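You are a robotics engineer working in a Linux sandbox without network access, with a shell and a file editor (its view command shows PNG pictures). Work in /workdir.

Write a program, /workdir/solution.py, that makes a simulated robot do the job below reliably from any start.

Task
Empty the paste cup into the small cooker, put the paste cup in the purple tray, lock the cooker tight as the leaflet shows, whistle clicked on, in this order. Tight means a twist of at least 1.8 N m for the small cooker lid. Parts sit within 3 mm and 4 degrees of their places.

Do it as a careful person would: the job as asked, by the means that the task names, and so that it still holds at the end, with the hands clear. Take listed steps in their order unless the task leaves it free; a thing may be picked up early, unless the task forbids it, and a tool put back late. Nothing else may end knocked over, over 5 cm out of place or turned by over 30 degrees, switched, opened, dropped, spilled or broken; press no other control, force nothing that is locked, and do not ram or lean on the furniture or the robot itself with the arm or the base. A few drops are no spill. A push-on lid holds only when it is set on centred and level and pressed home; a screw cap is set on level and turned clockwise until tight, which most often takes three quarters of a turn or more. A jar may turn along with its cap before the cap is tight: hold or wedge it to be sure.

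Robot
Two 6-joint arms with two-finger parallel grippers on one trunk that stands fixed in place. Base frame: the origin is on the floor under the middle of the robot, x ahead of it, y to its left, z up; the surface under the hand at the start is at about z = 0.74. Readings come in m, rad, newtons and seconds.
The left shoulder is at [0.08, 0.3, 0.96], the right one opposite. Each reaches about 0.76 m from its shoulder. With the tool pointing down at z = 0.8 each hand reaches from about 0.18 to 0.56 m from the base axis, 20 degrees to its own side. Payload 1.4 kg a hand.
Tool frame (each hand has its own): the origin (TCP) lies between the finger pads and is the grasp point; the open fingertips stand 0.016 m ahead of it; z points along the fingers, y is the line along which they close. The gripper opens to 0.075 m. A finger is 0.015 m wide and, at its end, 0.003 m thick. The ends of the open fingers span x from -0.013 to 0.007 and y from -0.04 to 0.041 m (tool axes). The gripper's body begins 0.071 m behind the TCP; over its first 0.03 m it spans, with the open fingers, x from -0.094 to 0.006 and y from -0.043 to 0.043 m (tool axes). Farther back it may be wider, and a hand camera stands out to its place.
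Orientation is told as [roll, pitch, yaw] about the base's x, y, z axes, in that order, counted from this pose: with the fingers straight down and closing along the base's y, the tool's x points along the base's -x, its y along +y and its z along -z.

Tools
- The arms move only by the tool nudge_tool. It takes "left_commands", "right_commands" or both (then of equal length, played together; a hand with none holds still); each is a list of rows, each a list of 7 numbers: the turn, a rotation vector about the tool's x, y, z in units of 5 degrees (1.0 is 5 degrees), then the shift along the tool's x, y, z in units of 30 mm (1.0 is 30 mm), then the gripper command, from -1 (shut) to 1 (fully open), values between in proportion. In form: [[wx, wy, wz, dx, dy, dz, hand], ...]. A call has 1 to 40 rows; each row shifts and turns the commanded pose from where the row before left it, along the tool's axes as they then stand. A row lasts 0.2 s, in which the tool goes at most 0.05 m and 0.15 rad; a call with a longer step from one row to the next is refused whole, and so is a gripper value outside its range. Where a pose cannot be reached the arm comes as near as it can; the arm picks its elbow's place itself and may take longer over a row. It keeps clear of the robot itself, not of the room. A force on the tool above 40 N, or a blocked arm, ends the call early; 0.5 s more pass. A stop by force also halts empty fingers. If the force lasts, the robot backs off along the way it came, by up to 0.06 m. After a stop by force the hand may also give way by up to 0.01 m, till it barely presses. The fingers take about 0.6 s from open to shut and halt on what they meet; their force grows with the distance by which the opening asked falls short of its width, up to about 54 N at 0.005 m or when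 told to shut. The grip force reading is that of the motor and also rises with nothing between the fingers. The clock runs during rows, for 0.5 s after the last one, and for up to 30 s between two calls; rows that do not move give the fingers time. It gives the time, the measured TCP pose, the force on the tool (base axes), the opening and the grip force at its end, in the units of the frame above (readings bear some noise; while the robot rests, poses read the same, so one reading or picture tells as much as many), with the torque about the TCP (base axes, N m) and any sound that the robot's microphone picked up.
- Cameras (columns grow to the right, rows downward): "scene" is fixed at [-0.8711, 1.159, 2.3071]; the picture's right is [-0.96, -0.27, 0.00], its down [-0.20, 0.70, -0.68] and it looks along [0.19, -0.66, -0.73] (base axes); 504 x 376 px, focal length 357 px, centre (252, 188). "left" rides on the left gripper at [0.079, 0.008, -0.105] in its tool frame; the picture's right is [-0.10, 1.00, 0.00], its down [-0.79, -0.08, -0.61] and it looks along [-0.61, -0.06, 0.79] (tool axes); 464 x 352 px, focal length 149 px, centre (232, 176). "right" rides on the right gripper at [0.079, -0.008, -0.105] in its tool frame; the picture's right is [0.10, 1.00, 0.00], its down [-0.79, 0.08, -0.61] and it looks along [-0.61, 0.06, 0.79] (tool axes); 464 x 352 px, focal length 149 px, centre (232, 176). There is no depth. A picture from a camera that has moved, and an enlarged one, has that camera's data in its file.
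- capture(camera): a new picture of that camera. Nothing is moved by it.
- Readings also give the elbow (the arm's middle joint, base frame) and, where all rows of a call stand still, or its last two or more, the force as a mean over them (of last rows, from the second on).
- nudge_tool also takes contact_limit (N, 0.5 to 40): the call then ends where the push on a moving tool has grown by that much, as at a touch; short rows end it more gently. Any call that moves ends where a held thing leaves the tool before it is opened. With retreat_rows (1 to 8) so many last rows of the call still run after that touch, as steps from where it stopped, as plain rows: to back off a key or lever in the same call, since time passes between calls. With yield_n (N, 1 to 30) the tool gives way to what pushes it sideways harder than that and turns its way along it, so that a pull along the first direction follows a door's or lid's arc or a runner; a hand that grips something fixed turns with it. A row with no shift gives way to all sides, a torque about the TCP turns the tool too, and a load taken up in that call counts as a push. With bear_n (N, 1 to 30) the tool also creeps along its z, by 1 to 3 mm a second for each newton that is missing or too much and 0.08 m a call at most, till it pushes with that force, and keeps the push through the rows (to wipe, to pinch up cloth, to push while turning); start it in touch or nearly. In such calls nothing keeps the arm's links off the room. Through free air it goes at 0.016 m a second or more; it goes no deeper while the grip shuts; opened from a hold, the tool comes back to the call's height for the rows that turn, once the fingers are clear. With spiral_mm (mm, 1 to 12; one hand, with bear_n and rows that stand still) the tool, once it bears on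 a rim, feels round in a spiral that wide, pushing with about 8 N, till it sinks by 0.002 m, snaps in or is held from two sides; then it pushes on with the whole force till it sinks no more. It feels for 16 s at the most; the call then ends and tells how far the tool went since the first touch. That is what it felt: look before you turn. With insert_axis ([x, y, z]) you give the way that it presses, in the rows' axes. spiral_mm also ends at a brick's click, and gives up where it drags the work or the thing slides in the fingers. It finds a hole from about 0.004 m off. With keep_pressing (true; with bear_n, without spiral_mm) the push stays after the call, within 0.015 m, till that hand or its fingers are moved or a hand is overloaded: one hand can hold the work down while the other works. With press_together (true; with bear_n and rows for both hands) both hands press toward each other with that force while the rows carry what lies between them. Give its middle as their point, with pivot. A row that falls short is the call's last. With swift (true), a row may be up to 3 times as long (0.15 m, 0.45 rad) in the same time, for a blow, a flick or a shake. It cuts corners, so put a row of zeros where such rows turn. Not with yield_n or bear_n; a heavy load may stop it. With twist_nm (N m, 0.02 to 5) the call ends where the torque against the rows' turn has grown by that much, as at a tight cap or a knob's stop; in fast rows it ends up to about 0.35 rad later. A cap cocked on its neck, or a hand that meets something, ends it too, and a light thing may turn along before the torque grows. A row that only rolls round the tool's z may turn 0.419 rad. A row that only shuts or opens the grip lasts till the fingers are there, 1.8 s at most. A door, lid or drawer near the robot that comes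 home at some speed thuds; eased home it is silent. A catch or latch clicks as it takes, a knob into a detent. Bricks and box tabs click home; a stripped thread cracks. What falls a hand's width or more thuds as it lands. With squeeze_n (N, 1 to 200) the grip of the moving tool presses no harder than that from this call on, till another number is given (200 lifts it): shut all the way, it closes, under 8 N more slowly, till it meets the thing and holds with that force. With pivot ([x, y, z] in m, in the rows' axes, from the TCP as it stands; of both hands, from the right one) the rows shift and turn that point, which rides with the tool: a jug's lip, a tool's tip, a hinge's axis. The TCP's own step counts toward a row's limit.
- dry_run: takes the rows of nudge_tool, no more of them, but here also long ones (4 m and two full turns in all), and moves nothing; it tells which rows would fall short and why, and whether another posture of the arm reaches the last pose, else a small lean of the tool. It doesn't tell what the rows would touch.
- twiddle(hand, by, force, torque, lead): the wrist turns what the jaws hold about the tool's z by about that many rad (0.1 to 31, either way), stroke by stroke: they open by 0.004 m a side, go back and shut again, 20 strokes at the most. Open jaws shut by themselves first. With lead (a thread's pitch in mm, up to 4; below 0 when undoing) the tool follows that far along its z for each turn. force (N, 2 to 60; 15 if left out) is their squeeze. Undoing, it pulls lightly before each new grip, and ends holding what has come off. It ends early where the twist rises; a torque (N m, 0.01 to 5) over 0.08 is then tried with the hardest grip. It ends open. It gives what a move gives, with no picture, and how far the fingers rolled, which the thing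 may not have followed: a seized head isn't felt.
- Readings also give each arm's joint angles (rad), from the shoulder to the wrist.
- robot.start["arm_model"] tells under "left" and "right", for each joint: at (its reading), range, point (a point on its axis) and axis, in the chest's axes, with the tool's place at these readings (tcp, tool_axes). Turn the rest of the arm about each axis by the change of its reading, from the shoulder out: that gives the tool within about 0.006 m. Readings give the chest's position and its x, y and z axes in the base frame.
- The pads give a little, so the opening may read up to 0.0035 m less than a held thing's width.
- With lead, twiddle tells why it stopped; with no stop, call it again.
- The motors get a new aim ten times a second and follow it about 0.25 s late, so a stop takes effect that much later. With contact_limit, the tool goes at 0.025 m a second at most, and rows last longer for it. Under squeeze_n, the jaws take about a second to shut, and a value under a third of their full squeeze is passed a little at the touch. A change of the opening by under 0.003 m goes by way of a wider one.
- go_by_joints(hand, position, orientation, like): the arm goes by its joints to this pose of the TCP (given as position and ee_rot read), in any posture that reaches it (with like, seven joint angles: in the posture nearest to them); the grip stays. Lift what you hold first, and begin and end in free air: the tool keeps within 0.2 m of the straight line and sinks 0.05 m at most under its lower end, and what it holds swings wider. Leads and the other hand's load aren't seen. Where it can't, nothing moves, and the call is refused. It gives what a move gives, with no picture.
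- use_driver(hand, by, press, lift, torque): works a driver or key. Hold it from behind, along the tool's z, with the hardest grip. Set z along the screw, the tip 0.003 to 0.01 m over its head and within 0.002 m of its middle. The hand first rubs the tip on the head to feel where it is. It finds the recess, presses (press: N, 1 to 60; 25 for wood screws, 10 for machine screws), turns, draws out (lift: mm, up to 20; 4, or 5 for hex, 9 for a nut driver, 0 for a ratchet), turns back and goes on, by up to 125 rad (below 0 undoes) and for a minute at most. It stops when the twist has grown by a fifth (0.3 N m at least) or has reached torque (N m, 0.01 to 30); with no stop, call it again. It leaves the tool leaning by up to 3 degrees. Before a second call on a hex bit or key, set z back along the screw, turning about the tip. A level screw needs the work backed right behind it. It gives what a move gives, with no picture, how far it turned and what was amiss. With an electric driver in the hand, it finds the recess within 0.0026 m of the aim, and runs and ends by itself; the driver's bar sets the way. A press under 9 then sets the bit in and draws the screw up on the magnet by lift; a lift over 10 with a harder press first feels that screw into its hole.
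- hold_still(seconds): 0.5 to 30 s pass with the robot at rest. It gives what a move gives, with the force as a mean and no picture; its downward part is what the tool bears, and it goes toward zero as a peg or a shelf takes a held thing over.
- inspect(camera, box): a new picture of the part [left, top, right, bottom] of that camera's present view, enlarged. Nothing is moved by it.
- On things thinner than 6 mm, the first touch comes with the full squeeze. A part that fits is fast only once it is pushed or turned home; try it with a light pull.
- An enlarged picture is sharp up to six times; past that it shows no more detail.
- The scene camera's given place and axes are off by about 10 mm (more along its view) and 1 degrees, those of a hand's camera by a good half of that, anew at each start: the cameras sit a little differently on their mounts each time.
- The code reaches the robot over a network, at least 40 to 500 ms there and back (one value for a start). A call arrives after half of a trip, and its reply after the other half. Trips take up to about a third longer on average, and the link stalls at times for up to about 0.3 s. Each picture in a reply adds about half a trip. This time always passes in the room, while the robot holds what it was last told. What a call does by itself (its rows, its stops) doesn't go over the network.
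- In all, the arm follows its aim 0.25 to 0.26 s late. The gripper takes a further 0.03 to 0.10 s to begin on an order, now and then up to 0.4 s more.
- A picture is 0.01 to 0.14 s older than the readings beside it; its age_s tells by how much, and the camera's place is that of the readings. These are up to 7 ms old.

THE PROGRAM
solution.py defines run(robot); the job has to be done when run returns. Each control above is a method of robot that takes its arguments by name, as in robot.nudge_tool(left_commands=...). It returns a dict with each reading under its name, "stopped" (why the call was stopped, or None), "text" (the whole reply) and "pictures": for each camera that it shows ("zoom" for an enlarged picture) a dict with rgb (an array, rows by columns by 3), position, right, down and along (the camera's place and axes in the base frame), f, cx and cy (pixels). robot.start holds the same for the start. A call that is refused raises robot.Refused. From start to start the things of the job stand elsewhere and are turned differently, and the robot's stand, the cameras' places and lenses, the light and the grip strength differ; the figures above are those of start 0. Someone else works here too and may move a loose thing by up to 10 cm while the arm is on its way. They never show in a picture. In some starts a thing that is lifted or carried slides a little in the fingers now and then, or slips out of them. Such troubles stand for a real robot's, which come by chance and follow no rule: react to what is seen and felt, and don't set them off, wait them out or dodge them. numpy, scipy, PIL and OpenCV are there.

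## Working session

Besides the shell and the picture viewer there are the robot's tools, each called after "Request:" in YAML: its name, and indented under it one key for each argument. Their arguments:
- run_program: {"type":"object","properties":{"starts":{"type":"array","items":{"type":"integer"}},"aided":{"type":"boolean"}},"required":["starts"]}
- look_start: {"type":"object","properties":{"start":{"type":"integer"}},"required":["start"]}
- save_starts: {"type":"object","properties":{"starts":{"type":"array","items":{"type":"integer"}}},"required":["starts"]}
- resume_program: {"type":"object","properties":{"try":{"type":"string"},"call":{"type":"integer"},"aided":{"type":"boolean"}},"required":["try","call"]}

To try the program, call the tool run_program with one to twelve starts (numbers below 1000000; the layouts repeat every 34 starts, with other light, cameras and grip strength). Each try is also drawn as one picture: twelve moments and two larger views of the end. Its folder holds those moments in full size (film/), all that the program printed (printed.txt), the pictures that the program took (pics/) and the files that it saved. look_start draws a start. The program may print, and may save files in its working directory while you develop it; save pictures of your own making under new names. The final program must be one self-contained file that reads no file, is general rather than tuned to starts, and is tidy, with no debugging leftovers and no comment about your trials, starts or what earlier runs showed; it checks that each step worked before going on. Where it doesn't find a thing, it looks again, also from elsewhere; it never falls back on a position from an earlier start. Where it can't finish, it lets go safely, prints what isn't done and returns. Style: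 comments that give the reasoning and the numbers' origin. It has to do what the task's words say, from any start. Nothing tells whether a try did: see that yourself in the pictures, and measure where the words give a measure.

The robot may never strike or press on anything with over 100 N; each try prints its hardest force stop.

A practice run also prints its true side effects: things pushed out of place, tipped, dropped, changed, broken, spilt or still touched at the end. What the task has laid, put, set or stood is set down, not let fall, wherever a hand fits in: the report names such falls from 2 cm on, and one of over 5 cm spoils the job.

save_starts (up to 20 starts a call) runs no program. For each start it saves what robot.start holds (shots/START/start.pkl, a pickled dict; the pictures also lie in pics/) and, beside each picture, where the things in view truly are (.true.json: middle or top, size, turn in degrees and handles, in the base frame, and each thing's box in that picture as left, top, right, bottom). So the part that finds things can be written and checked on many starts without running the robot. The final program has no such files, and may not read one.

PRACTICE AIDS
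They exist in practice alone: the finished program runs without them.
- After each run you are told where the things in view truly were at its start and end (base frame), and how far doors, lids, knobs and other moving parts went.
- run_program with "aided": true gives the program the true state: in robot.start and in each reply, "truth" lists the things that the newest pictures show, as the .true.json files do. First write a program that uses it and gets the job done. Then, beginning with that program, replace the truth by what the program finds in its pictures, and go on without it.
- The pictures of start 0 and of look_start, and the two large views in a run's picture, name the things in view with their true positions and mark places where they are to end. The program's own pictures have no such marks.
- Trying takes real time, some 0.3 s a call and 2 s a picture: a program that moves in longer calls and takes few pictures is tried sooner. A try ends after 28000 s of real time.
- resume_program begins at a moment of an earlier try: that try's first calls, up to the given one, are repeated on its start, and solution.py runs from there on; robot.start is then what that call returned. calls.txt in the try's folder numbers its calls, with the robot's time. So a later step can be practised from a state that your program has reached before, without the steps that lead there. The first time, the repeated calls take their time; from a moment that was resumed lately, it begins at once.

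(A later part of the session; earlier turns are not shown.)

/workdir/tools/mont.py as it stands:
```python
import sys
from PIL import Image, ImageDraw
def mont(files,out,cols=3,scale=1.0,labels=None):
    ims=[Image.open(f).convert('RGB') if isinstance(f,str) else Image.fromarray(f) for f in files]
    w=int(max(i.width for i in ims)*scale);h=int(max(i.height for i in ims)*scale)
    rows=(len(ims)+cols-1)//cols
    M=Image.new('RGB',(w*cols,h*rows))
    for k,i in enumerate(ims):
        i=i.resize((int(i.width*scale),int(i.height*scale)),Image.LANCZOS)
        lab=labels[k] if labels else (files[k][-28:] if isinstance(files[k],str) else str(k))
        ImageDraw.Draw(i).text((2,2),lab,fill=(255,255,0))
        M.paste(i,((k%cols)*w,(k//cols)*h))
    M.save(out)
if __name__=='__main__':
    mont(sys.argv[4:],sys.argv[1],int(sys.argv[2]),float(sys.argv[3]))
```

View /workdir/tmp/m.png

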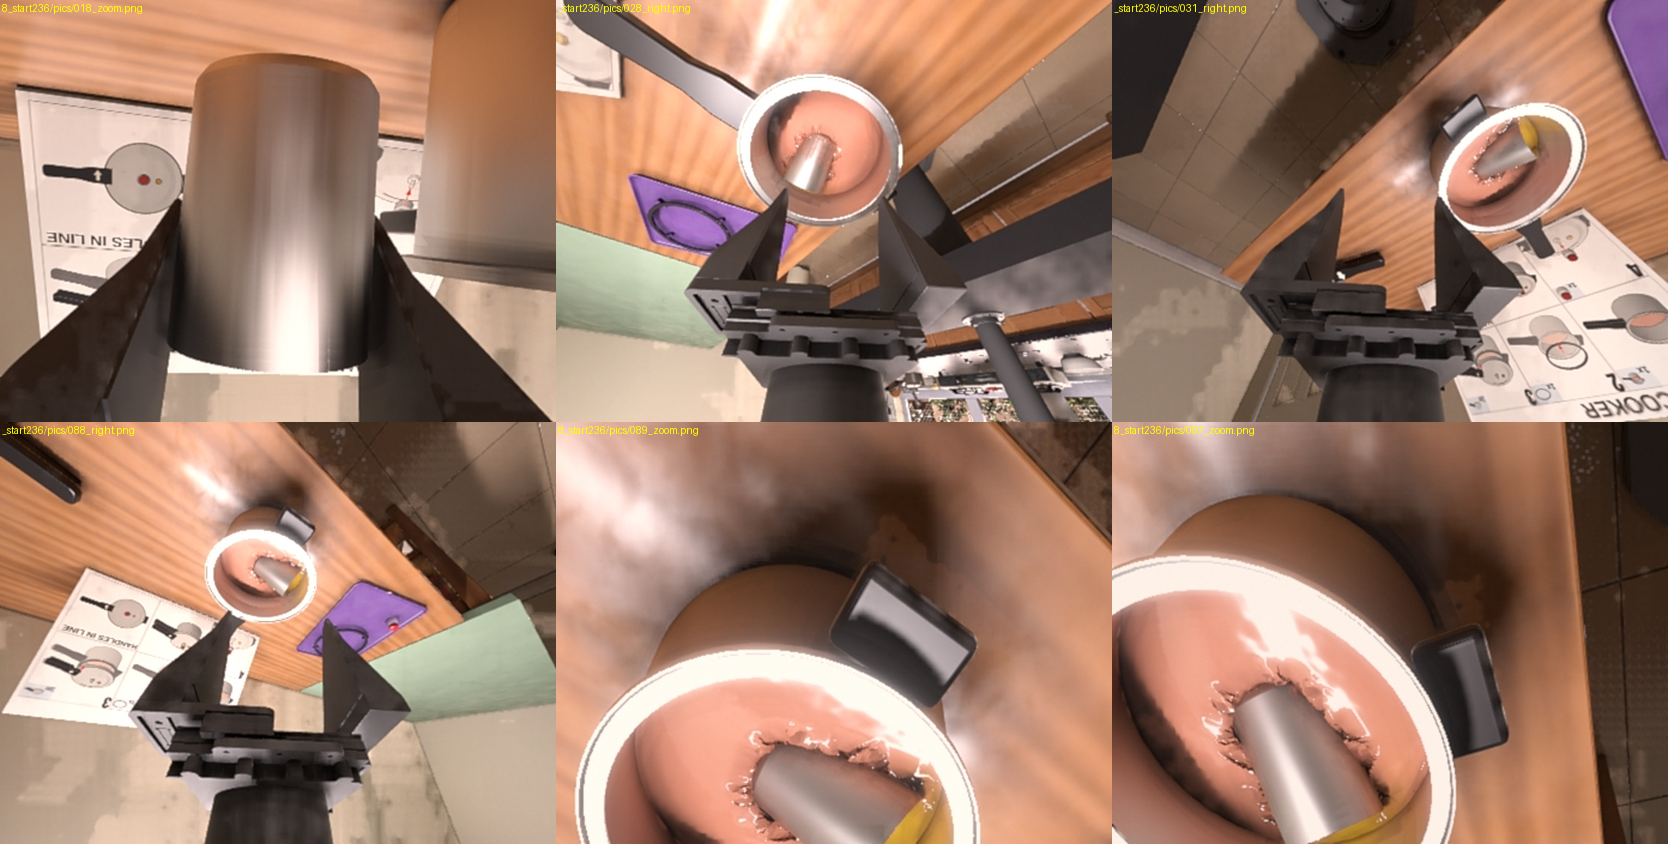

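```bash
cd /workdir && F=""; for n in 228 231 233 234 226 232; do F="$F $(ls runs/048_start$n/pics/*.png | tail -3 | head -1)"; done; python3 tools/mont.py tmp/m.png 3 1.2 $F; grep -n "def detect" -B62 -A62 src/40_vision.py
```

```text
393-            top = origin(feet[i, j] @ stance @ shift(z=0 if thing.turns else thing.skin[:, 2].max()))
394-            sight = eye + (top - eye) * np.linspace(0.5, (eye[2] - TABLE) / (eye[2] - top[2]), 30)[:, None]
395-            if self.leaflet.distance(place(invert(self.leaflet.pose), sight)).min() > 0.002:
396-                found.append((scores[i, j], feet[i, j], stance))
397-        return [(foot, stance) for score, foot, stance in found[:3] if score > found[0][0] - 0.25]
398-
399-    def tumbled(self, picture, thing):
400-        """The few poses at which a flat thing that has fallen fits best.
401-
402-        It lies within some 10 cm of where it was, turned little but tilted any way, and rests on what is under
403-        it. Random poses are improved by ever smaller random steps, and the worse of them are dropped each time.
404-        """
405-        last, camera = thing.lost if thing.pose is None else thing.world(), invert(picture.arm.camera())
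406-        rows, skin = thing.outline(UP + 0.01)[::4], thing.skin[::2]
407-        steps = np.array([0.05, 0.05, 0.5, 0.5, 0.3 * thing.turns])  # m along x and y, rad about x, y and z
408-        tries = np.tile([*origin(last)[:2], 0, 0, heading(last)], (1500, 1))
409-        for scatter, keep in zip((1, 0.25, 0.15, 0.1, 0.06, 0.04, 0.02), (250, 120, 60, 40, 20, 20, 20)):
410-            tries = tries[:, None] + scatter * steps * np.insert(self.random.normal(size=(len(tries), 29, 5)), 0, 0, 1)
411-            x, y, roll, pitch, yaw = np.moveaxis(tries, -1, 0)
412-            poses = shift(x, y) @ turn(0, roll) @ turn(1, pitch) @ turn(2, yaw)
413-            points = place(poses, skin)
414-            poses[..., 2, 3] = (self.floor(points) - points[..., 2]).max(-1)
415-            # With marks to go by, a faint edge counts as much as a clear one, and at first from farther off.
416-            views, wide, most = camera @ poses, *((min(1 + 4 * scatter, 2), 0.4) if thing.marks else (1, 1.25))
417-            edges = np.clip(picture.contrast(views, rows, wide), 0, most)
418-            scores = (edges * picture.shows(*picture.project(views, rows[:, :3]))).mean(-1)
419-            scores += picture.spot_score(views, thing.marks)
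420-            kept = np.argsort(-scores.max(1))[:keep]
421-            tries, poses = (each[kept, scores[kept].argmax(1)] for each in (tries, poses))
422-        found = []
423-        self.top = scores.max()  #DEV
424-        for pose in poses:
425-            if all(length(place(pose - better, thing.skin * thing.turns)).max() > 0.015 for better in found):
426-                found.append(pose)
427-        return found[:4]
428-
429-    def guesses(self, picture, thing):
430-        """Rough poses of a thing in a picture, each with how far it may be from resting just so."""
431-        height = GASKET_REST * (thing is self.gasket) + LID_SEAT * (thing is self.pot.parent)
432-        # All else stands level on its floor, but the gasket may be on its posts, off them, or askew.
433-        play = spread(1.5, 0, 0, 6) if thing is self.gasket else spread(0.2, 0, 0, 0.3)
434-        level = self.candidates(picture, thing, shift(z=[height]), thing.spots)
435-        found = [(foot @ stance, play) for foot, stance in level]
436-        if thing.turns:
437-            found = [(self.best_heading(picture, thing, pose), play) for pose, play in found]
438-        if thing.handled and thing.side:
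439-            # The colours tell its heading poorly, and it may rest on its body or tip toward its top.
440-            for foot, stance in self.candidates(picture, thing, thing.stances, thing.side):
441-                found += [(foot @ turn(2, yaw * DEG) @ stance, spread(5, 12, 4, 2)) for yaw in (0, 35, -35, 180)]
442-        elif thing.handled:
443-            found += [(pose, spread(5, 0, 0, 9)) for pose in self.tumbled(picture, thing)]
444-        if thing.handled and thing is self.whistle:  # it may have dropped onto the pin of the locked lid
445-            found.append((self.lid.world() @ shift(z=WHISTLE_SEAT + 0.002), spread(2, 0, 0, 2)))
446-        return found
447-
448-    def best_heading(self, picture, thing, pose):
449-        camera, turned = picture.arm.camera(), pose @ turn(2, np.arange(0, 360, 4) * DEG)
450-        outlines = [thing.outline(origin(eye)) for eye in invert(turned) @ camera]
451-        return turned[np.argmax([
452-            picture.contrast(view, rows, 1.5) @ picture.shows(*picture.project(view, rows[:, :3]))
453-            for view, rows in zip(invert(camera) @ turned, outlines)])]
454-
455:    def detect(self, picture, thing):
456-        """Search the whole picture for a thing and start its estimate anew. Most of it has to show."""
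457-        before, found = (thing.pose, thing.parent, self.cov.copy()), []
458-        for guess, play in self.guesses(picture, thing):
459-            self.put(thing, guess, np.zeros(6))
460-            axes = adjoint(attitude(guess))
461-            cov = axes @ self.view_cov(picture.arm, thing) @ axes.T
462-            cov[3:5], cov[:, 3:5] = 0, 0  # the search has already taken up the camera's sideways error
463-            cov += np.diag((play + spread(0, 4, 12 if thing is self.tray else 7, 0))**2)
464-            pose, evidence = self.match(picture, thing, guess, axes.T @ cov @ axes)
465-            rows, share = self.visible(picture, thing, pose)
466-            if share > 0.2:
467-                view = invert(picture.arm.camera()) @ pose
468-                contrast = picture.contrast(view, rows).mean()
469-                marks = picture.spot_score(view, thing.marks) * thing.handled
470-                found.append((contrast + evidence / EVIDENCE + 2 * marks, contrast, marks, pose, guess, play))
471-        self.scores = [(f[0] - f[1] - 2 * f[2], f[1], f[2], round(lean(f[4]) / DEG)) for f in sorted(found, key=lambda f: -f[0])[:3]]  #DEV
472-        _, contrast, marks, pose, guess, play = max(found, key=lambda each: each[0], default=[0] * 6)
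473-        if contrast > (0.8 if thing is self.tray else 0.35) or marks > 0.45:
474-            # What the match has changed in height and tilt is the camera's error rather than the thing's.
475-            rest = upright(*origin(pose)[:2], guess[2, 3], heading(pose @ invert(guess))) @ attitude(guess)
476-            self.put(thing, rest, play + spread(0, 10, 50, 0))
477-            rows, share = self.visible(picture, thing, pose)
478-            whole = share > 0.55 and (not thing.turns or (rows[:, 0] > 0.095).sum() > 14)
479-            # The best of a whole picture fits by chance to some degree, so a new find must fit well or show its marks.
480-            if whole and self.fit(picture, thing, pose, (0.42, 0.08, 1) if marks > 0.45 else (0.62, 0.22, 1)):
481-                thing.fallen |= bool(lean(rest) > 15 * DEG or thing.handled and rest[2, 3] > TABLE + 0.05)
482-                return True
483-        thing.pose, thing.parent, self.cov = before
484-        return False
485-
486-    def find(self, picture, thing):
487-        """Measure a thing if it is as it was or has shifted a little; else, if it should show, search for it."""
488-        if thing.pose is None:
489-            return self.detect(picture, thing)
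490-        if thing.holder():  # a tall thing can slide down a long way and still hang in the fingers
491-            lower = shift(z=-np.arange(0.012, 0.5 * thing.size, 0.012)) @ thing.world() if thing.side else ()
492-            return self.track(picture, thing, [slip(0.7, 0.3), slip(4, 3), slip(12, 9)], lower)
493-        share = self.visible(picture, thing, thing.world())[1]
494-        if share < 0.2:
495-            return False
496-        if thing.parent is self.lid:  # the pot can only turn under it, and the whistle sits on its axis
497-            turned = self.lid.world() @ upright(0, 0, -LID_SEAT, np.arange(-40, 11, 10) * DEG) if thing.turns else ()
498-            return self.track(picture, thing, [spread(0, 0.5, 0, 0), spread(0, 6, 0, 0)], turned)
499-        slacks = [spread(0, 0.3, 0.4, 0), spread(0.5, 4, 5, 0.5)][:1 + (share > 0.45)]
500-        return self.track(picture, thing, slacks) or share > 0.45 and self.detect(picture, thing)
```

View /workdir/tmp/m.png

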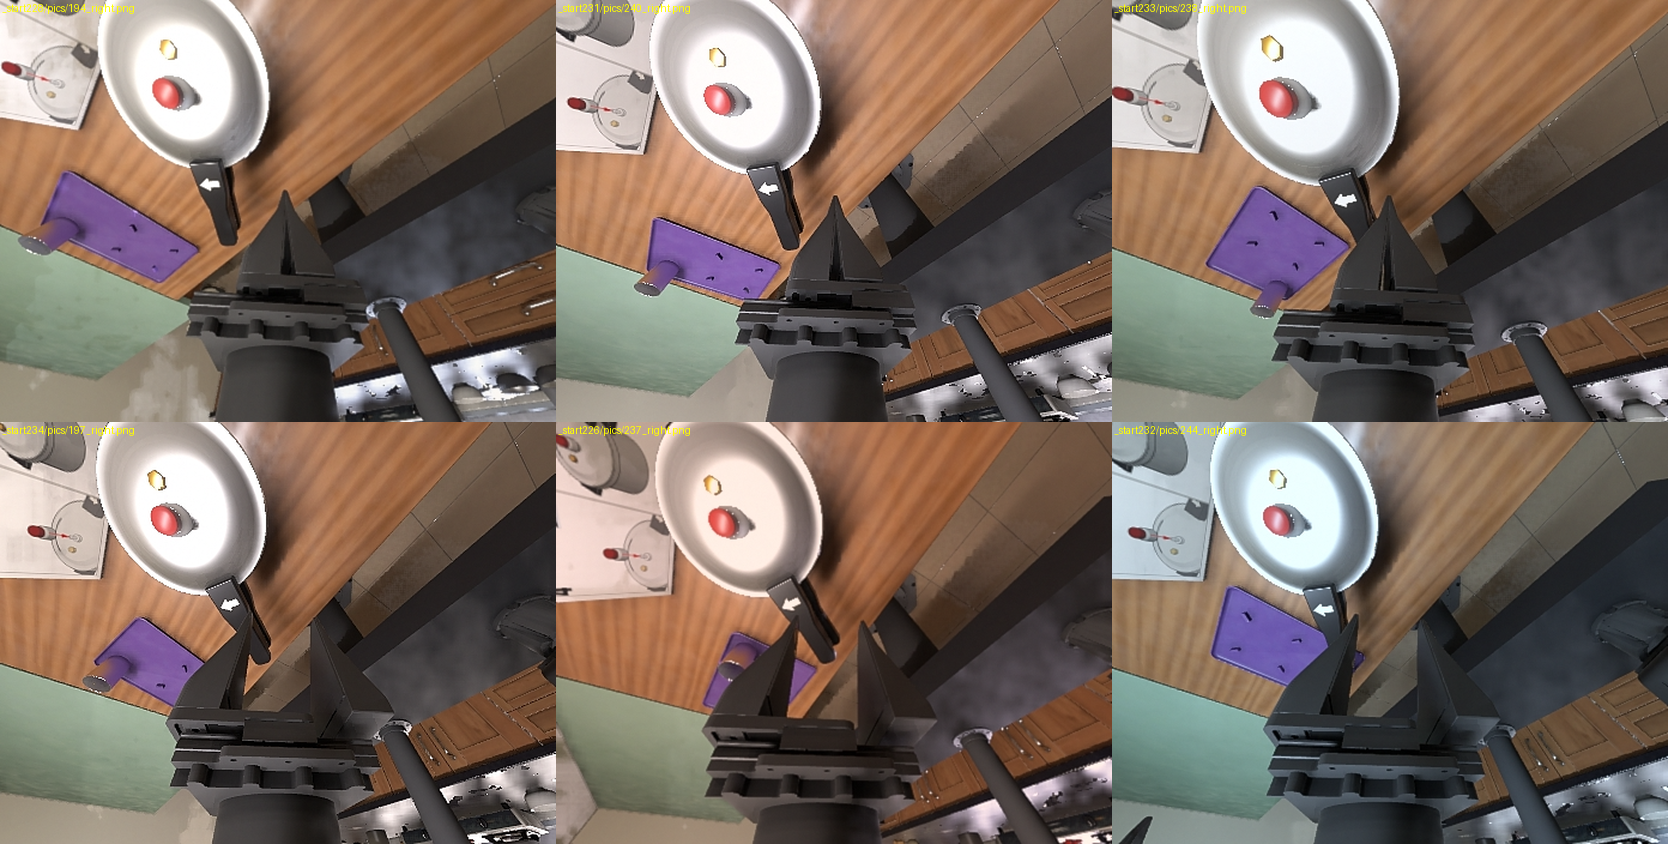

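```bash
cd /workdir && sed -n 1,385p src/40_vision.py
```

```text
# -------------------------------------------------------------------- vision

class Picture:
    """A hand camera's picture, its colour features, and the parts of it that the arms cover."""

    def __init__(self, data, arm, arms):
        self.arm, self.focal, self.centre = arm, data["f"], np.array([data["cx"], data["cy"]])
        self.angles = arm.q - arm.offset
        rgb = data["rgb"].astype(np.float32)
        self.size = np.array(rgb.shape[1::-1])
        self.colour = cv2.GaussianBlur(rgb / 255, (0, 0), 0.7)
        # Log ratios of the channels do not change with brightness; the added 12 calms the noise in the dark.
        # Wood has red/blue near e^0.8 and red/green near e^0.45; a colour cast moves these by about 0.1.
        red, green, blue = np.moveaxis(np.log(cv2.GaussianBlur(rgb, (0, 0), 0.8) + 12), -1, 0)
        greenish, bright = green - (red + blue) / 2, np.maximum(np.maximum(red, green), blue)
        grey = np.clip((0.5 - np.hypot(red - blue, 1.7 * greenish)) / 0.35, 0, 1)
        yellow = (greenish - 0.1) / 0.2
        self.features = np.clip(np.dstack([
            grey, (blue - green - 0.08) / 0.25, yellow, np.maximum(grey, yellow), (red - green - 0.6) / 0.3,
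            (5.3 - bright) / 1.3, grey * (bright - 4.5) / 0.5, np.maximum(grey, (4.6 - bright) / 0.6), 0 * grey]), 0, 1)
        self.free = np.full(rgb.shape[:2], np.inf, np.float32)  # the depth up to which each pixel's view is free
        for each in arms:
            for part in arm_parts(each, each.q, each.width)[:4 if each is arm else None]:
                self.cover(part, 0.002 if each is arm else 0.008)

    def cover(self, part, margin):
        corners = np.array(list(itertools.product((-0.75, 0.75), repeat=3)))
        points = (part[:, None, :3] + (part[:, None, 3:] + margin) * corners).reshape(-1, 3)
        pixels, depth = self.project(invert(self.arm.camera()), points)
        if (depth > 0.02).sum() > 2:
            hull = cv2.convexHull(pixels[depth > 0.02].astype(np.int32))
            covered = cv2.fillConvexPoly(np.zeros(self.free.shape, np.uint8), hull, 1) > 0
            self.free[covered] = np.minimum(self.free[covered], depth.min())

    def project(self, view, points):
        """Pixels and depths of points; `view` is their frame as seen from the camera."""
        points = place(view, points)
        depth = points[..., 2]
        return self.centre + self.focal * points[..., :2] / np.maximum(depth, 0.005)[..., None], depth

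    def index(self, pixels):
        column, row = np.moveaxis(np.clip(pixels, 0, self.size - 1).astype(int), -1, 0)
        return row, column

    def shows(self, pixels, depth):
        inside = ((pixels > 2) & (pixels < self.size - 2)).all(-1)
        return inside & (depth > 0.02) & (depth < self.free[self.index(pixels)])

    def feature(self, pixels, which):
        return self.features[(*self.index(pixels), np.asarray(which, int))]

    def spot_score(self, view, spots, least=0.55):
        """How well the colours fit a thing at each of many places; zero where less than a share of it shows."""
        score, enough = 0, True
        for which, points, weight in spots:
            pixels, depth = self.project(view, points)
            shown = self.shows(pixels, depth)
            score = score + weight * (self.feature(pixels, which) * shown).sum(-1) / np.maximum(shown.sum(-1), 1)
            enough = enough & (shown.mean(-1) > least)
        return score * enough

    def contrast(self, view, rows, wide=1.0):
        """How much more of its feature lies inside each edge point than outside it."""
        step = rows[:, 3:6] * rows[:, 10:] * wide
        inner, outer = (self.project(view, rows[:, :3] + way * step)[0] for way in (-1, 1))
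        change = length(self.colour[self.index(inner)] - self.colour[self.index(outer)])
        return self.feature(inner, rows[:, 9]) - self.feature(outer, rows[:, 9]) + np.minimum(change, 0.25)

    def find_edges(self, view, rows, reach, count):
        """The clearest edges that cross the outline's normals within `reach` pixels.

        Gives the outline's pixels and normals, and for each edge its offset and a quality from 0 to 1.
        """
        pixels, _ = self.project(view, rows[:, :3])
        outward, along = (self.project(view, rows[:, :3] + 1e-4 * rows[:, k:k + 3])[0] - pixels for k in (3, 6))
        along = unit(along)
        normal = along[:, ::-1] * [1, -1]
        normal *= np.sign((normal * outward).sum(1))[:, None]
        way = np.arange(-reach - 2, reach + 2.01, 0.5)
        line = pixels[:, None] + way[:, None] * normal[:, None]
        # Three lines side by side calm the grain and blur the edges that run askew.
        colour = np.mean([cv2.remap(self.colour, (line + side * along[:, None] - 0.5).astype(np.float32), None,
                                    cv2.INTER_LINEAR, borderMode=cv2.BORDER_REPLICATE) for side in (-1.5, 0, 1.5)], 0)
        slope = length(colour[:, 2:] - colour[:, :-2])
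        before, here, after = slope[:, 2:-4], slope[:, 3:-3], slope[:, 4:-2]
        feature = self.feature(line, rows[:, 9:10])
        likely = np.clip(0.35 + 0.25 * (rows[:, 9:10] == ANY) + 2 * (feature[:, :-8] - feature[:, 8:]), 0.1, 1)
        quality = np.minimum(np.sqrt(here / 0.06), 1) * likely * (here >= np.maximum(before, after)) * (here > 0.015)
        offset = way[4:-4] + 0.25 * (before - after) / np.minimum(before - 2 * here + after, -1e-9)
        best = np.argsort(-quality, axis=1)[:, :count]
        return pixels, normal, *(np.take_along_axis(values, best, 1) for values in (offset, quality))

    def slopes(self, view, rows, normal):
        """How many pixels each outline point goes along its normal for small moves of the thing."""
        pixels, _ = self.project(view @ small_move(1e-6 * np.eye(7, 6)), rows[:, :3])
        return ((pixels[:6] - pixels[6]) * normal).sum(-1).T / 1e-6

    def noise(self, view, rows):
        """The expected miss of each outline point in pixels: edges are good to 0.3 px, and shapes to 0.3 mm."""
        return np.hypot(0.3, 0.0003 * self.focal / self.project(view, rows[:, :3])[1])


def nearest(offset, quality, guess, width):
    """For guessed offsets of the outline points: the edge that suits each best, and how well it does."""
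    suits = quality * np.exp(-0.5 * ((offset - guess[..., None]) / width[:, None])**2)
    return offset[np.arange(len(offset)), suits.argmax(-1)], suits.max(-1)


def adjoint(pose):
    """Turns a small move in the pose's own axes into spin and velocity at the base origin."""
    axes = pose[:3, :3]
    return np.hstack([screws(axes.T, origin(pose)), np.vstack([0 * axes, axes])])


def spread(tilt, yaw, sideways, height):
    """A pose's standard deviations, from degrees and mm."""
    return np.array([tilt * DEG, tilt * DEG, yaw * DEG, sideways / 1000, sideways / 1000, height / 1000])


def slip(swing, slide, firm=0.3):
    """Standard deviations in tool axes for a held thing, which mostly swings (degrees) and slides (mm) on the pads."""
    return np.r_[np.array([firm, 1, firm]) * swing * DEG, np.array([1, firm / 2, 1]) * slide / 1000]


DRIFT = 0.15 * DEG  # of a joint's error over a move of one rad, as the cameras measure it
EVIDENCE = 60.0  # the log likelihood of an outline that lies on clear edges all round
DOUBT = 5.0  # and what must be gained before a thing is believed to have shifted


class World:
    """What is known of the things and of the arms' errors: one Kalman filter.

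    The motors' readings are off by degrees, but the things have known sizes and stand on a level table.
    So each picture tells both where a thing is and how the camera, and with it the hand, truly stands.
    """

    def __init__(self, motors):
        self.robot, self.arms = motors.robot, motors.arms
        self.things = make_things()
        self.tray, self.pot, self.lid, self.cup, self.gasket, self.whistle, self.posts, self.leaflet = self.things
        keys = [*self.things, *itertools.product(self.arms, ("joints", "foot", "mount"))]
        self.slot = {key: slice(6 * i, 6 * i + 6) for i, key in enumerate(keys)}
        self.cov = np.zeros((6 * len(keys), 6 * len(keys)))
        self.random = np.random.default_rng(0)
        self.lenses = motors.robot.start["pictures"]
        self.area = None  # corners of a part of the table that is known to be there
        for arm in self.arms:
            # The stated errors: 2 to 6 degrees for the hand, mostly from the wrist; about 5 mm and 0.5 degrees
            # for its camera. Yet the fingertips start only some millimetres off, so the errors cancel there.
            both = np.r_[self.slot[arm, "joints"], self.slot[arm, "foot"]]
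            alone = np.r_[np.array([0.4, 1.0, 0.7, 3.2, 1.5, 3.0]) * DEG, spread(0.8, 0, 15, 8) + 1e-6]
            tip = (adjoint(invert(arm.tool())) @ self.motion(arm))[3:, both]
            self.cov[np.ix_(both, both)] = np.linalg.inv(np.diag(alone**-2) + tip.T @ tip / 0.0035**2)
            self.loosen((arm, "mount"), spread(0.4, 0.4, 3.5, 6))

    def held(self, arm):
        return next((thing for thing in self.things if thing.parent is arm), None)

    def loosen(self, key, deviation):
        """Add to the uncertainty of a part of the state; a thing's is given in base axes, or if held in the tool's."""
        root = np.diag(deviation)
        if isinstance(key, Thing):
            root = adjoint(invert(key.pose if key.holder() else attitude(key.world()))) @ root
            root[2] *= key.turns  # a round thing's spin neither shows nor matters
        self.cov[self.slot[key], self.slot[key]] += root @ root.T

    def put(self, thing, pose, deviation, parent=None):
        """Start a thing's estimate anew at a pose in the base frame."""
        thing.parent, thing.pose = parent, np.eye(4)
        thing.pose = invert(thing.world()) @ pose
        self.cov[self.slot[thing]] = self.cov[:, self.slot[thing]] = 0
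        self.loosen(thing, deviation)

    def couple(self, pose, angle):
        """The lid is on, at a pose and some angle short of locked. It now places the pot, which it mostly hides."""
        self.put(self.lid, upright(*origin(pose)[:2], TABLE + LID_SEAT, heading(pose)), spread(0.3, 3, 4, 0.5))
        self.put(self.pot, self.lid.pose @ upright(0, 0, -LID_SEAT, -angle), spread(0, 3, 0.3, 0.3), self.lid)

    def motion(self, body):
        """How an arm's tool or a thing moves with each number of the state."""
        motion = np.zeros((6, len(self.cov)))
        if isinstance(body, Arm):
            motion[:, self.slot[body, "joints"]] = body.screws()
            motion[:, self.slot[body, "foot"]] = adjoint(body.foot)
        elif body is not None:
            motion = self.motion(body.parent)
            if body in self.slot:
                motion[:, self.slot[body]] = adjoint(body.world())
        return motion

    def view_motion(self, arm, thing):
        """How a thing moves before a camera with each number of the state, in the thing's own axes."""
        camera = self.motion(arm)
        camera[:, self.slot[arm, "mount"]] = adjoint(arm.camera())
        return adjoint(invert(thing.world())) @ (self.motion(thing) - camera)

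    def view_cov(self, arm, thing):
        motion = self.view_motion(arm, thing)
        return motion @ self.cov @ motion.T

    def state(self):
        return [(arm.offset, arm.foot, arm.mount) for arm in self.arms], [thing.pose for thing in self.things]

    def set_state(self, state, change=None):
        change = np.zeros(len(self.cov)) if change is None else change
        for arm, (offset, foot, mount) in zip(self.arms, state[0]):
            offset = offset + change[self.slot[arm, "joints"]]
            arm.q, arm.offset = arm.q + offset - arm.offset, offset
            arm.foot = foot @ small_move(change[self.slot[arm, "foot"]])
            arm.mount = mount @ small_move(change[self.slot[arm, "mount"]])
        for thing, pose in zip(self.things, state[1]):
            thing.pose = None if pose is None else pose @ small_move(change[self.slot[thing]])

    def visible(self, picture, thing, pose):
        """The outline rows of a thing at a pose that nothing hides, and their share of all rows."""
        eye = origin(picture.arm.camera())
        rows = thing.outline(place(invert(pose), eye[None])[0])
        if thing.parent is self.lid and thing is self.pot:
            rows = rows[rows[:, 2] < LID_SEAT]
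        pixels, depth = picture.project(invert(picture.arm.camera()) @ pose, rows[:, :3])
        shown = picture.shows(pixels, depth)
        points = place(pose, rows[:, :3])
        towards = (eye - points) / length(eye - points)[:, None]
        rays = points[:, None] + towards[:, None] * np.r_[0.006:0.06:0.004, 0.06:0.2:0.008][:, None]
        front = ((eye - rays) * towards[:, None]).sum(-1) > 0
        for other in self.things if thing.solids else ():
            if other.pose is not None and other.edges and other is not self.tray:
                gap = other.distance(place(invert(pose if other is thing else other.world()), rays))
                shown &= ~(front & (gap < (-0.002 if other is thing else 0.001))).any(1)
        return rows[shown], shown.mean()

    def match(self, picture, thing, pose, cov):
        """Search near a pose for the one whose outline lies on edges best. Gives it and its log likelihood."""
        values, axes = np.linalg.eigh(cov)
        scale, best = axes * np.sqrt(np.maximum(values, 0)), np.zeros(6)  # moves count in units of the expected error
        for scatter in (1.2, 0.3):
            moved = pose @ small_move(scale @ best)
            rows, share = self.visible(picture, thing, moved)
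            if share < 0.2:
                return pose, 0.0
            view, rows = invert(picture.arm.camera()) @ moved, rows[::1 + len(rows) // 150]
            noise, normal = picture.noise(view, rows), picture.find_edges(view, rows, 1, 1)[1]
            slopes = picture.slopes(view, rows, normal) @ scale
            reach = min(2.5 * scatter * length(slopes).max() + 3 * noise.max(), 60)
            offset, quality = picture.find_edges(view, rows, reach, 8)[2:]
            offset = offset + (slopes @ best)[:, None]
            # Many random starts are drawn onto the nearest edges, and the worse half is dropped each time.
            tries = best + scatter * np.insert(self.random.normal(size=(511, 6)), 0, 0, axis=0)
            for count, wide in zip((128, 64, 32, 16, 8, 4, 2, 1), (5, 4, 3, 3, 2, 2, 1.6, 1.6)):
                width = wide * noise + 0.02 * (wide - 1.6) * reach
                target, suits = nearest(offset, quality, tries @ slopes.T, width)
                scores = EVIDENCE * suits.mean(1) - length(tries)**2 / 2
                keep = np.argsort(-scores)[:count]
                pull = slopes.T * (EVIDENCE / len(rows) * suits[keep] / width**2)[:, None]
                tries = np.linalg.solve(np.eye(6) + pull @ slopes, pull @ target[keep, :, None])[..., 0]
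            best = tries[0]
        return pose @ small_move(scale @ best), scores.max()

    def fit(self, picture, thing, pose, least):
        """Update the filter from the edges along a thing's outline at `pose`.

        Gives the share of the outline that fits; or zero, and changes nothing, if that is too little.
        `least` holds the least share, its least product with the contrast, and the share that needs no contrast.
        """
        arm, state, change = picture.arm, self.state(), np.zeros(len(self.cov))
        rows, _ = self.visible(picture, thing, pose)
        view = invert(arm.camera()) @ pose
        if len(rows) < 14:
            return 0.0
        noise = picture.noise(view, rows)
        for _ in range(3):
            pixels, normal, offset, quality = picture.find_edges(view, rows, 5 * noise.max(), 4)
            offset, suits = nearest(offset, quality, 0 * noise, 2 * noise)
            pixels = pixels + offset[:, None] * normal
            # Neighbouring points err alike, so a thing counts as 30 points at most, and all of its edges
            # may lie a little too far out together.
            weight = suits / noise**2 * min(1, 30 / len(rows))
            weights = np.diag(weight) - np.outer(weight, weight) / (weight.sum() + 1 / noise.mean()**2)
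            for _ in range(2):
                view = invert(arm.camera()) @ thing.world()
                misses = ((pixels - picture.project(view, rows[:, :3])[0]) * normal).sum(1)
                slopes = picture.slopes(view, rows, normal) @ self.view_motion(arm, thing)
                gain = np.linalg.solve(np.eye(len(change)) + self.cov @ slopes.T @ weights @ slopes, self.cov)
                change = gain @ slopes.T @ weights @ (misses + slopes @ change)
                self.set_state(state, change)
            view = invert(arm.camera()) @ thing.world()
        # Body and handle must each fit, else a thing that was turned would pass for unchanged.
        support, contrast = (suits > 0.05) & (abs(offset) < 2.5 * noise), picture.contrast(view, rows)
        far = (length(rows[:, :2]) > 0.095) & thing.turns
        parts = [(support[part].mean(), contrast[part].mean()) for part in (far, ~far) if part.sum() > 10]
        fits = all(share > least[0] and share * clear > least[1] or share > least[2] for share, clear in parts)
        surprise = change @ np.linalg.pinv(self.cov, hermitian=True, rcond=1e-12) @ change
        self.note = [(round(support[part].mean(), 2), round(contrast[part].mean(), 2)) for part in (~far, far) if part.sum() > 10], round(surprise)  #DEV
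        if not fits or surprise > 40:  # six free numbers should give about 6
            self.set_state(state)
            return 0.0
        self.cov = (gain + gain.T) / 2
        return support.mean()

    def shoot(self, arm, box=None):
        reply = self.robot.capture(camera=arm.name) if box is None else self.robot.inspect(camera=arm.name, box=box)
        for each in self.arms:
            # The errors change somewhat with the posture, and a joint that has moved may lie elsewhere in its play.
            drift = DRIFT * np.sqrt(min(each.travel.max(), 1.5))
            self.loosen((each, "joints"), np.hypot(drift, 0.7 * np.minimum(each.travel, PLAY)))
            each.travel = np.zeros(6)
        return Picture(next(iter(reply["pictures"].values())), arm, self.arms)

    def calibrate(self, arm):
        """Measure the camera's mount from the outline of the open fingers."""
        picture, fingers = self.shoot(arm, [116, 120, 348, 296]), make_fingers(arm)
        picture.free[:] = np.inf
        pose, _ = self.match(picture, fingers, fingers.world(), self.view_cov(arm, fingers))
        return self.fit(picture, fingers, pose, (0.42, 0.08, 1))

    def frame(self, arm, things):
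        """The part of a camera's view that holds some things, enlarged four times at the most."""
        lens = self.lenses[arm.name]
        points = np.vstack([place(invert(arm.camera()) @ thing.world(), thing.skin) for thing in things])
        pixels = [lens["cx"], lens["cy"]] + lens["f"] * points[:, :2] / np.maximum(points[:, 2:], 0.03)
        size = np.array(lens["rgb"].shape[1::-1])
        low, high = np.clip([pixels.min(0) - 14, pixels.max(0) + 14], 0, size)
        half = size * np.clip(((high - low) / size).max(), 0.25, 1) / 2
        middle = np.clip((low + high) / 2, half, size - half)
        return [int(corner) for corner in (*(middle - half), *(middle + half))]

    def track(self, picture, thing, slacks, elsewhere=()):
        """Measure a thing close to where it is believed to be, allowing it each of some ever larger shifts.

        The largest is also tried from some poses `elsewhere`. A shift is believed only if the outline then fits better.
        """
        cov, here, options = self.cov, thing.world(), []
        for rank, start in enumerate([here] * len(slacks) + list(elsewhere)):
            self.cov, rank = cov.copy(), min(rank, len(slacks))
            self.loosen(thing, slacks[min(rank, len(slacks) - 1)])
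            pose, score = self.match(picture, thing, start, self.view_cov(picture.arm, thing))
            options.append((score - DOUBT * rank, pose, self.cov, start, rank))
        self.scores = [round(option[0] + DOUBT * option[4]) for option in options]  #DEV
        before, (_, pose, self.cov, start, rank) = thing.pose, max(options, key=lambda option: option[0])
        thing.pose = before @ invert(here) @ start
        # Steel before steel has no contrast, but by chance hardly half of an outline lies on edges.
        if self.fit(picture, thing, pose, (0.42, 0.08, 0.66) if rank < 2 else (0.62, 0.08, 1)):
            return True
        thing.pose, self.cov = before, cov
        return False

    def unlevelled(self, picture, thing):
        """The pose of a thing that is believed level, or a tilted one if that fits clearly better."""
        pose, cov = thing.world(), self.view_cov(picture.arm, thing)
        tilted, score = self.match(picture, thing, pose, cov + np.diag(spread(3, 0, 0, 4)**2))
        return tilted if score > self.match(picture, thing, pose, cov)[1] + DOUBT / 2 else pose

    def in_tray(self, points):
        local = (points - origin(self.tray.world())) @ self.tray.world()[:3, :2]
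        return (abs(local) < TRAY_HALF).all(-1)

    def floor(self, points):
        """The height of what lies under some points: the table, the tray's floor or the cooker."""
        height = np.full(points.shape[:-1], TABLE)
        if self.tray.pose is not None:
            height += TRAY_FLOOR * self.in_tray(points)
        if self.pot.pose is not None:
            out = length((points - origin(self.pot.world()))[..., :2])
            height += np.interp(out, COOKER_RADII, SHUT_TOP if self.pot.parent is self.lid else OPEN_TOP)
        return height

    def place_leaflet(self, pictures):
        """Put the leaflet where its colours fit best in several pictures, since glare may mislead in any one."""
        feet = shift(np.arange(0.3, 0.9, 0.01)[:, None], np.arange(-0.6, 0.6, 0.015), TABLE).reshape(-1, 4, 4)
        views = [invert(each.arm.tool(each.angles + each.arm.offset) @ each.arm.mount) @ feet for each in pictures]
        score = sum(each.spot_score(view, self.leaflet.spots, 0.15) for each, view in zip(pictures, views))
        self.leaflet.pose = feet[score.argmax()]
        self.scores = score.max() / len(pictures), score[length(origin(feet - self.leaflet.pose)) > 0.1].max() / len(pictures)  #DEV

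    def candidates(self, picture, thing, stances, spots):
        """The few places and stances at which the colours fit a thing best; close to its last place, if it has one."""
        camera, xs, ys = picture.arm.camera(), np.arange(0.15, 0.85, 0.006), np.arange(-0.8, 0.75, 0.006)
        feet, eye = shift(xs[:, None], ys, TABLE), origin(camera)
        if thing.side:
            feet[..., 2, 3] = self.floor(origin(feet))
        # Seen more than about 50 degrees off the vertical, things are too flat to tell apart.
        near = length(origin(feet @ stances[0]) - eye) < 1.6 * (eye[2] - TABLE)
        if thing.pose is not None:
            near &= length(origin(feet - thing.world())[..., :2]) < 0.25
        views, each = invert(camera) @ feet[near], np.zeros((len(stances), *near.shape), np.float32)
```

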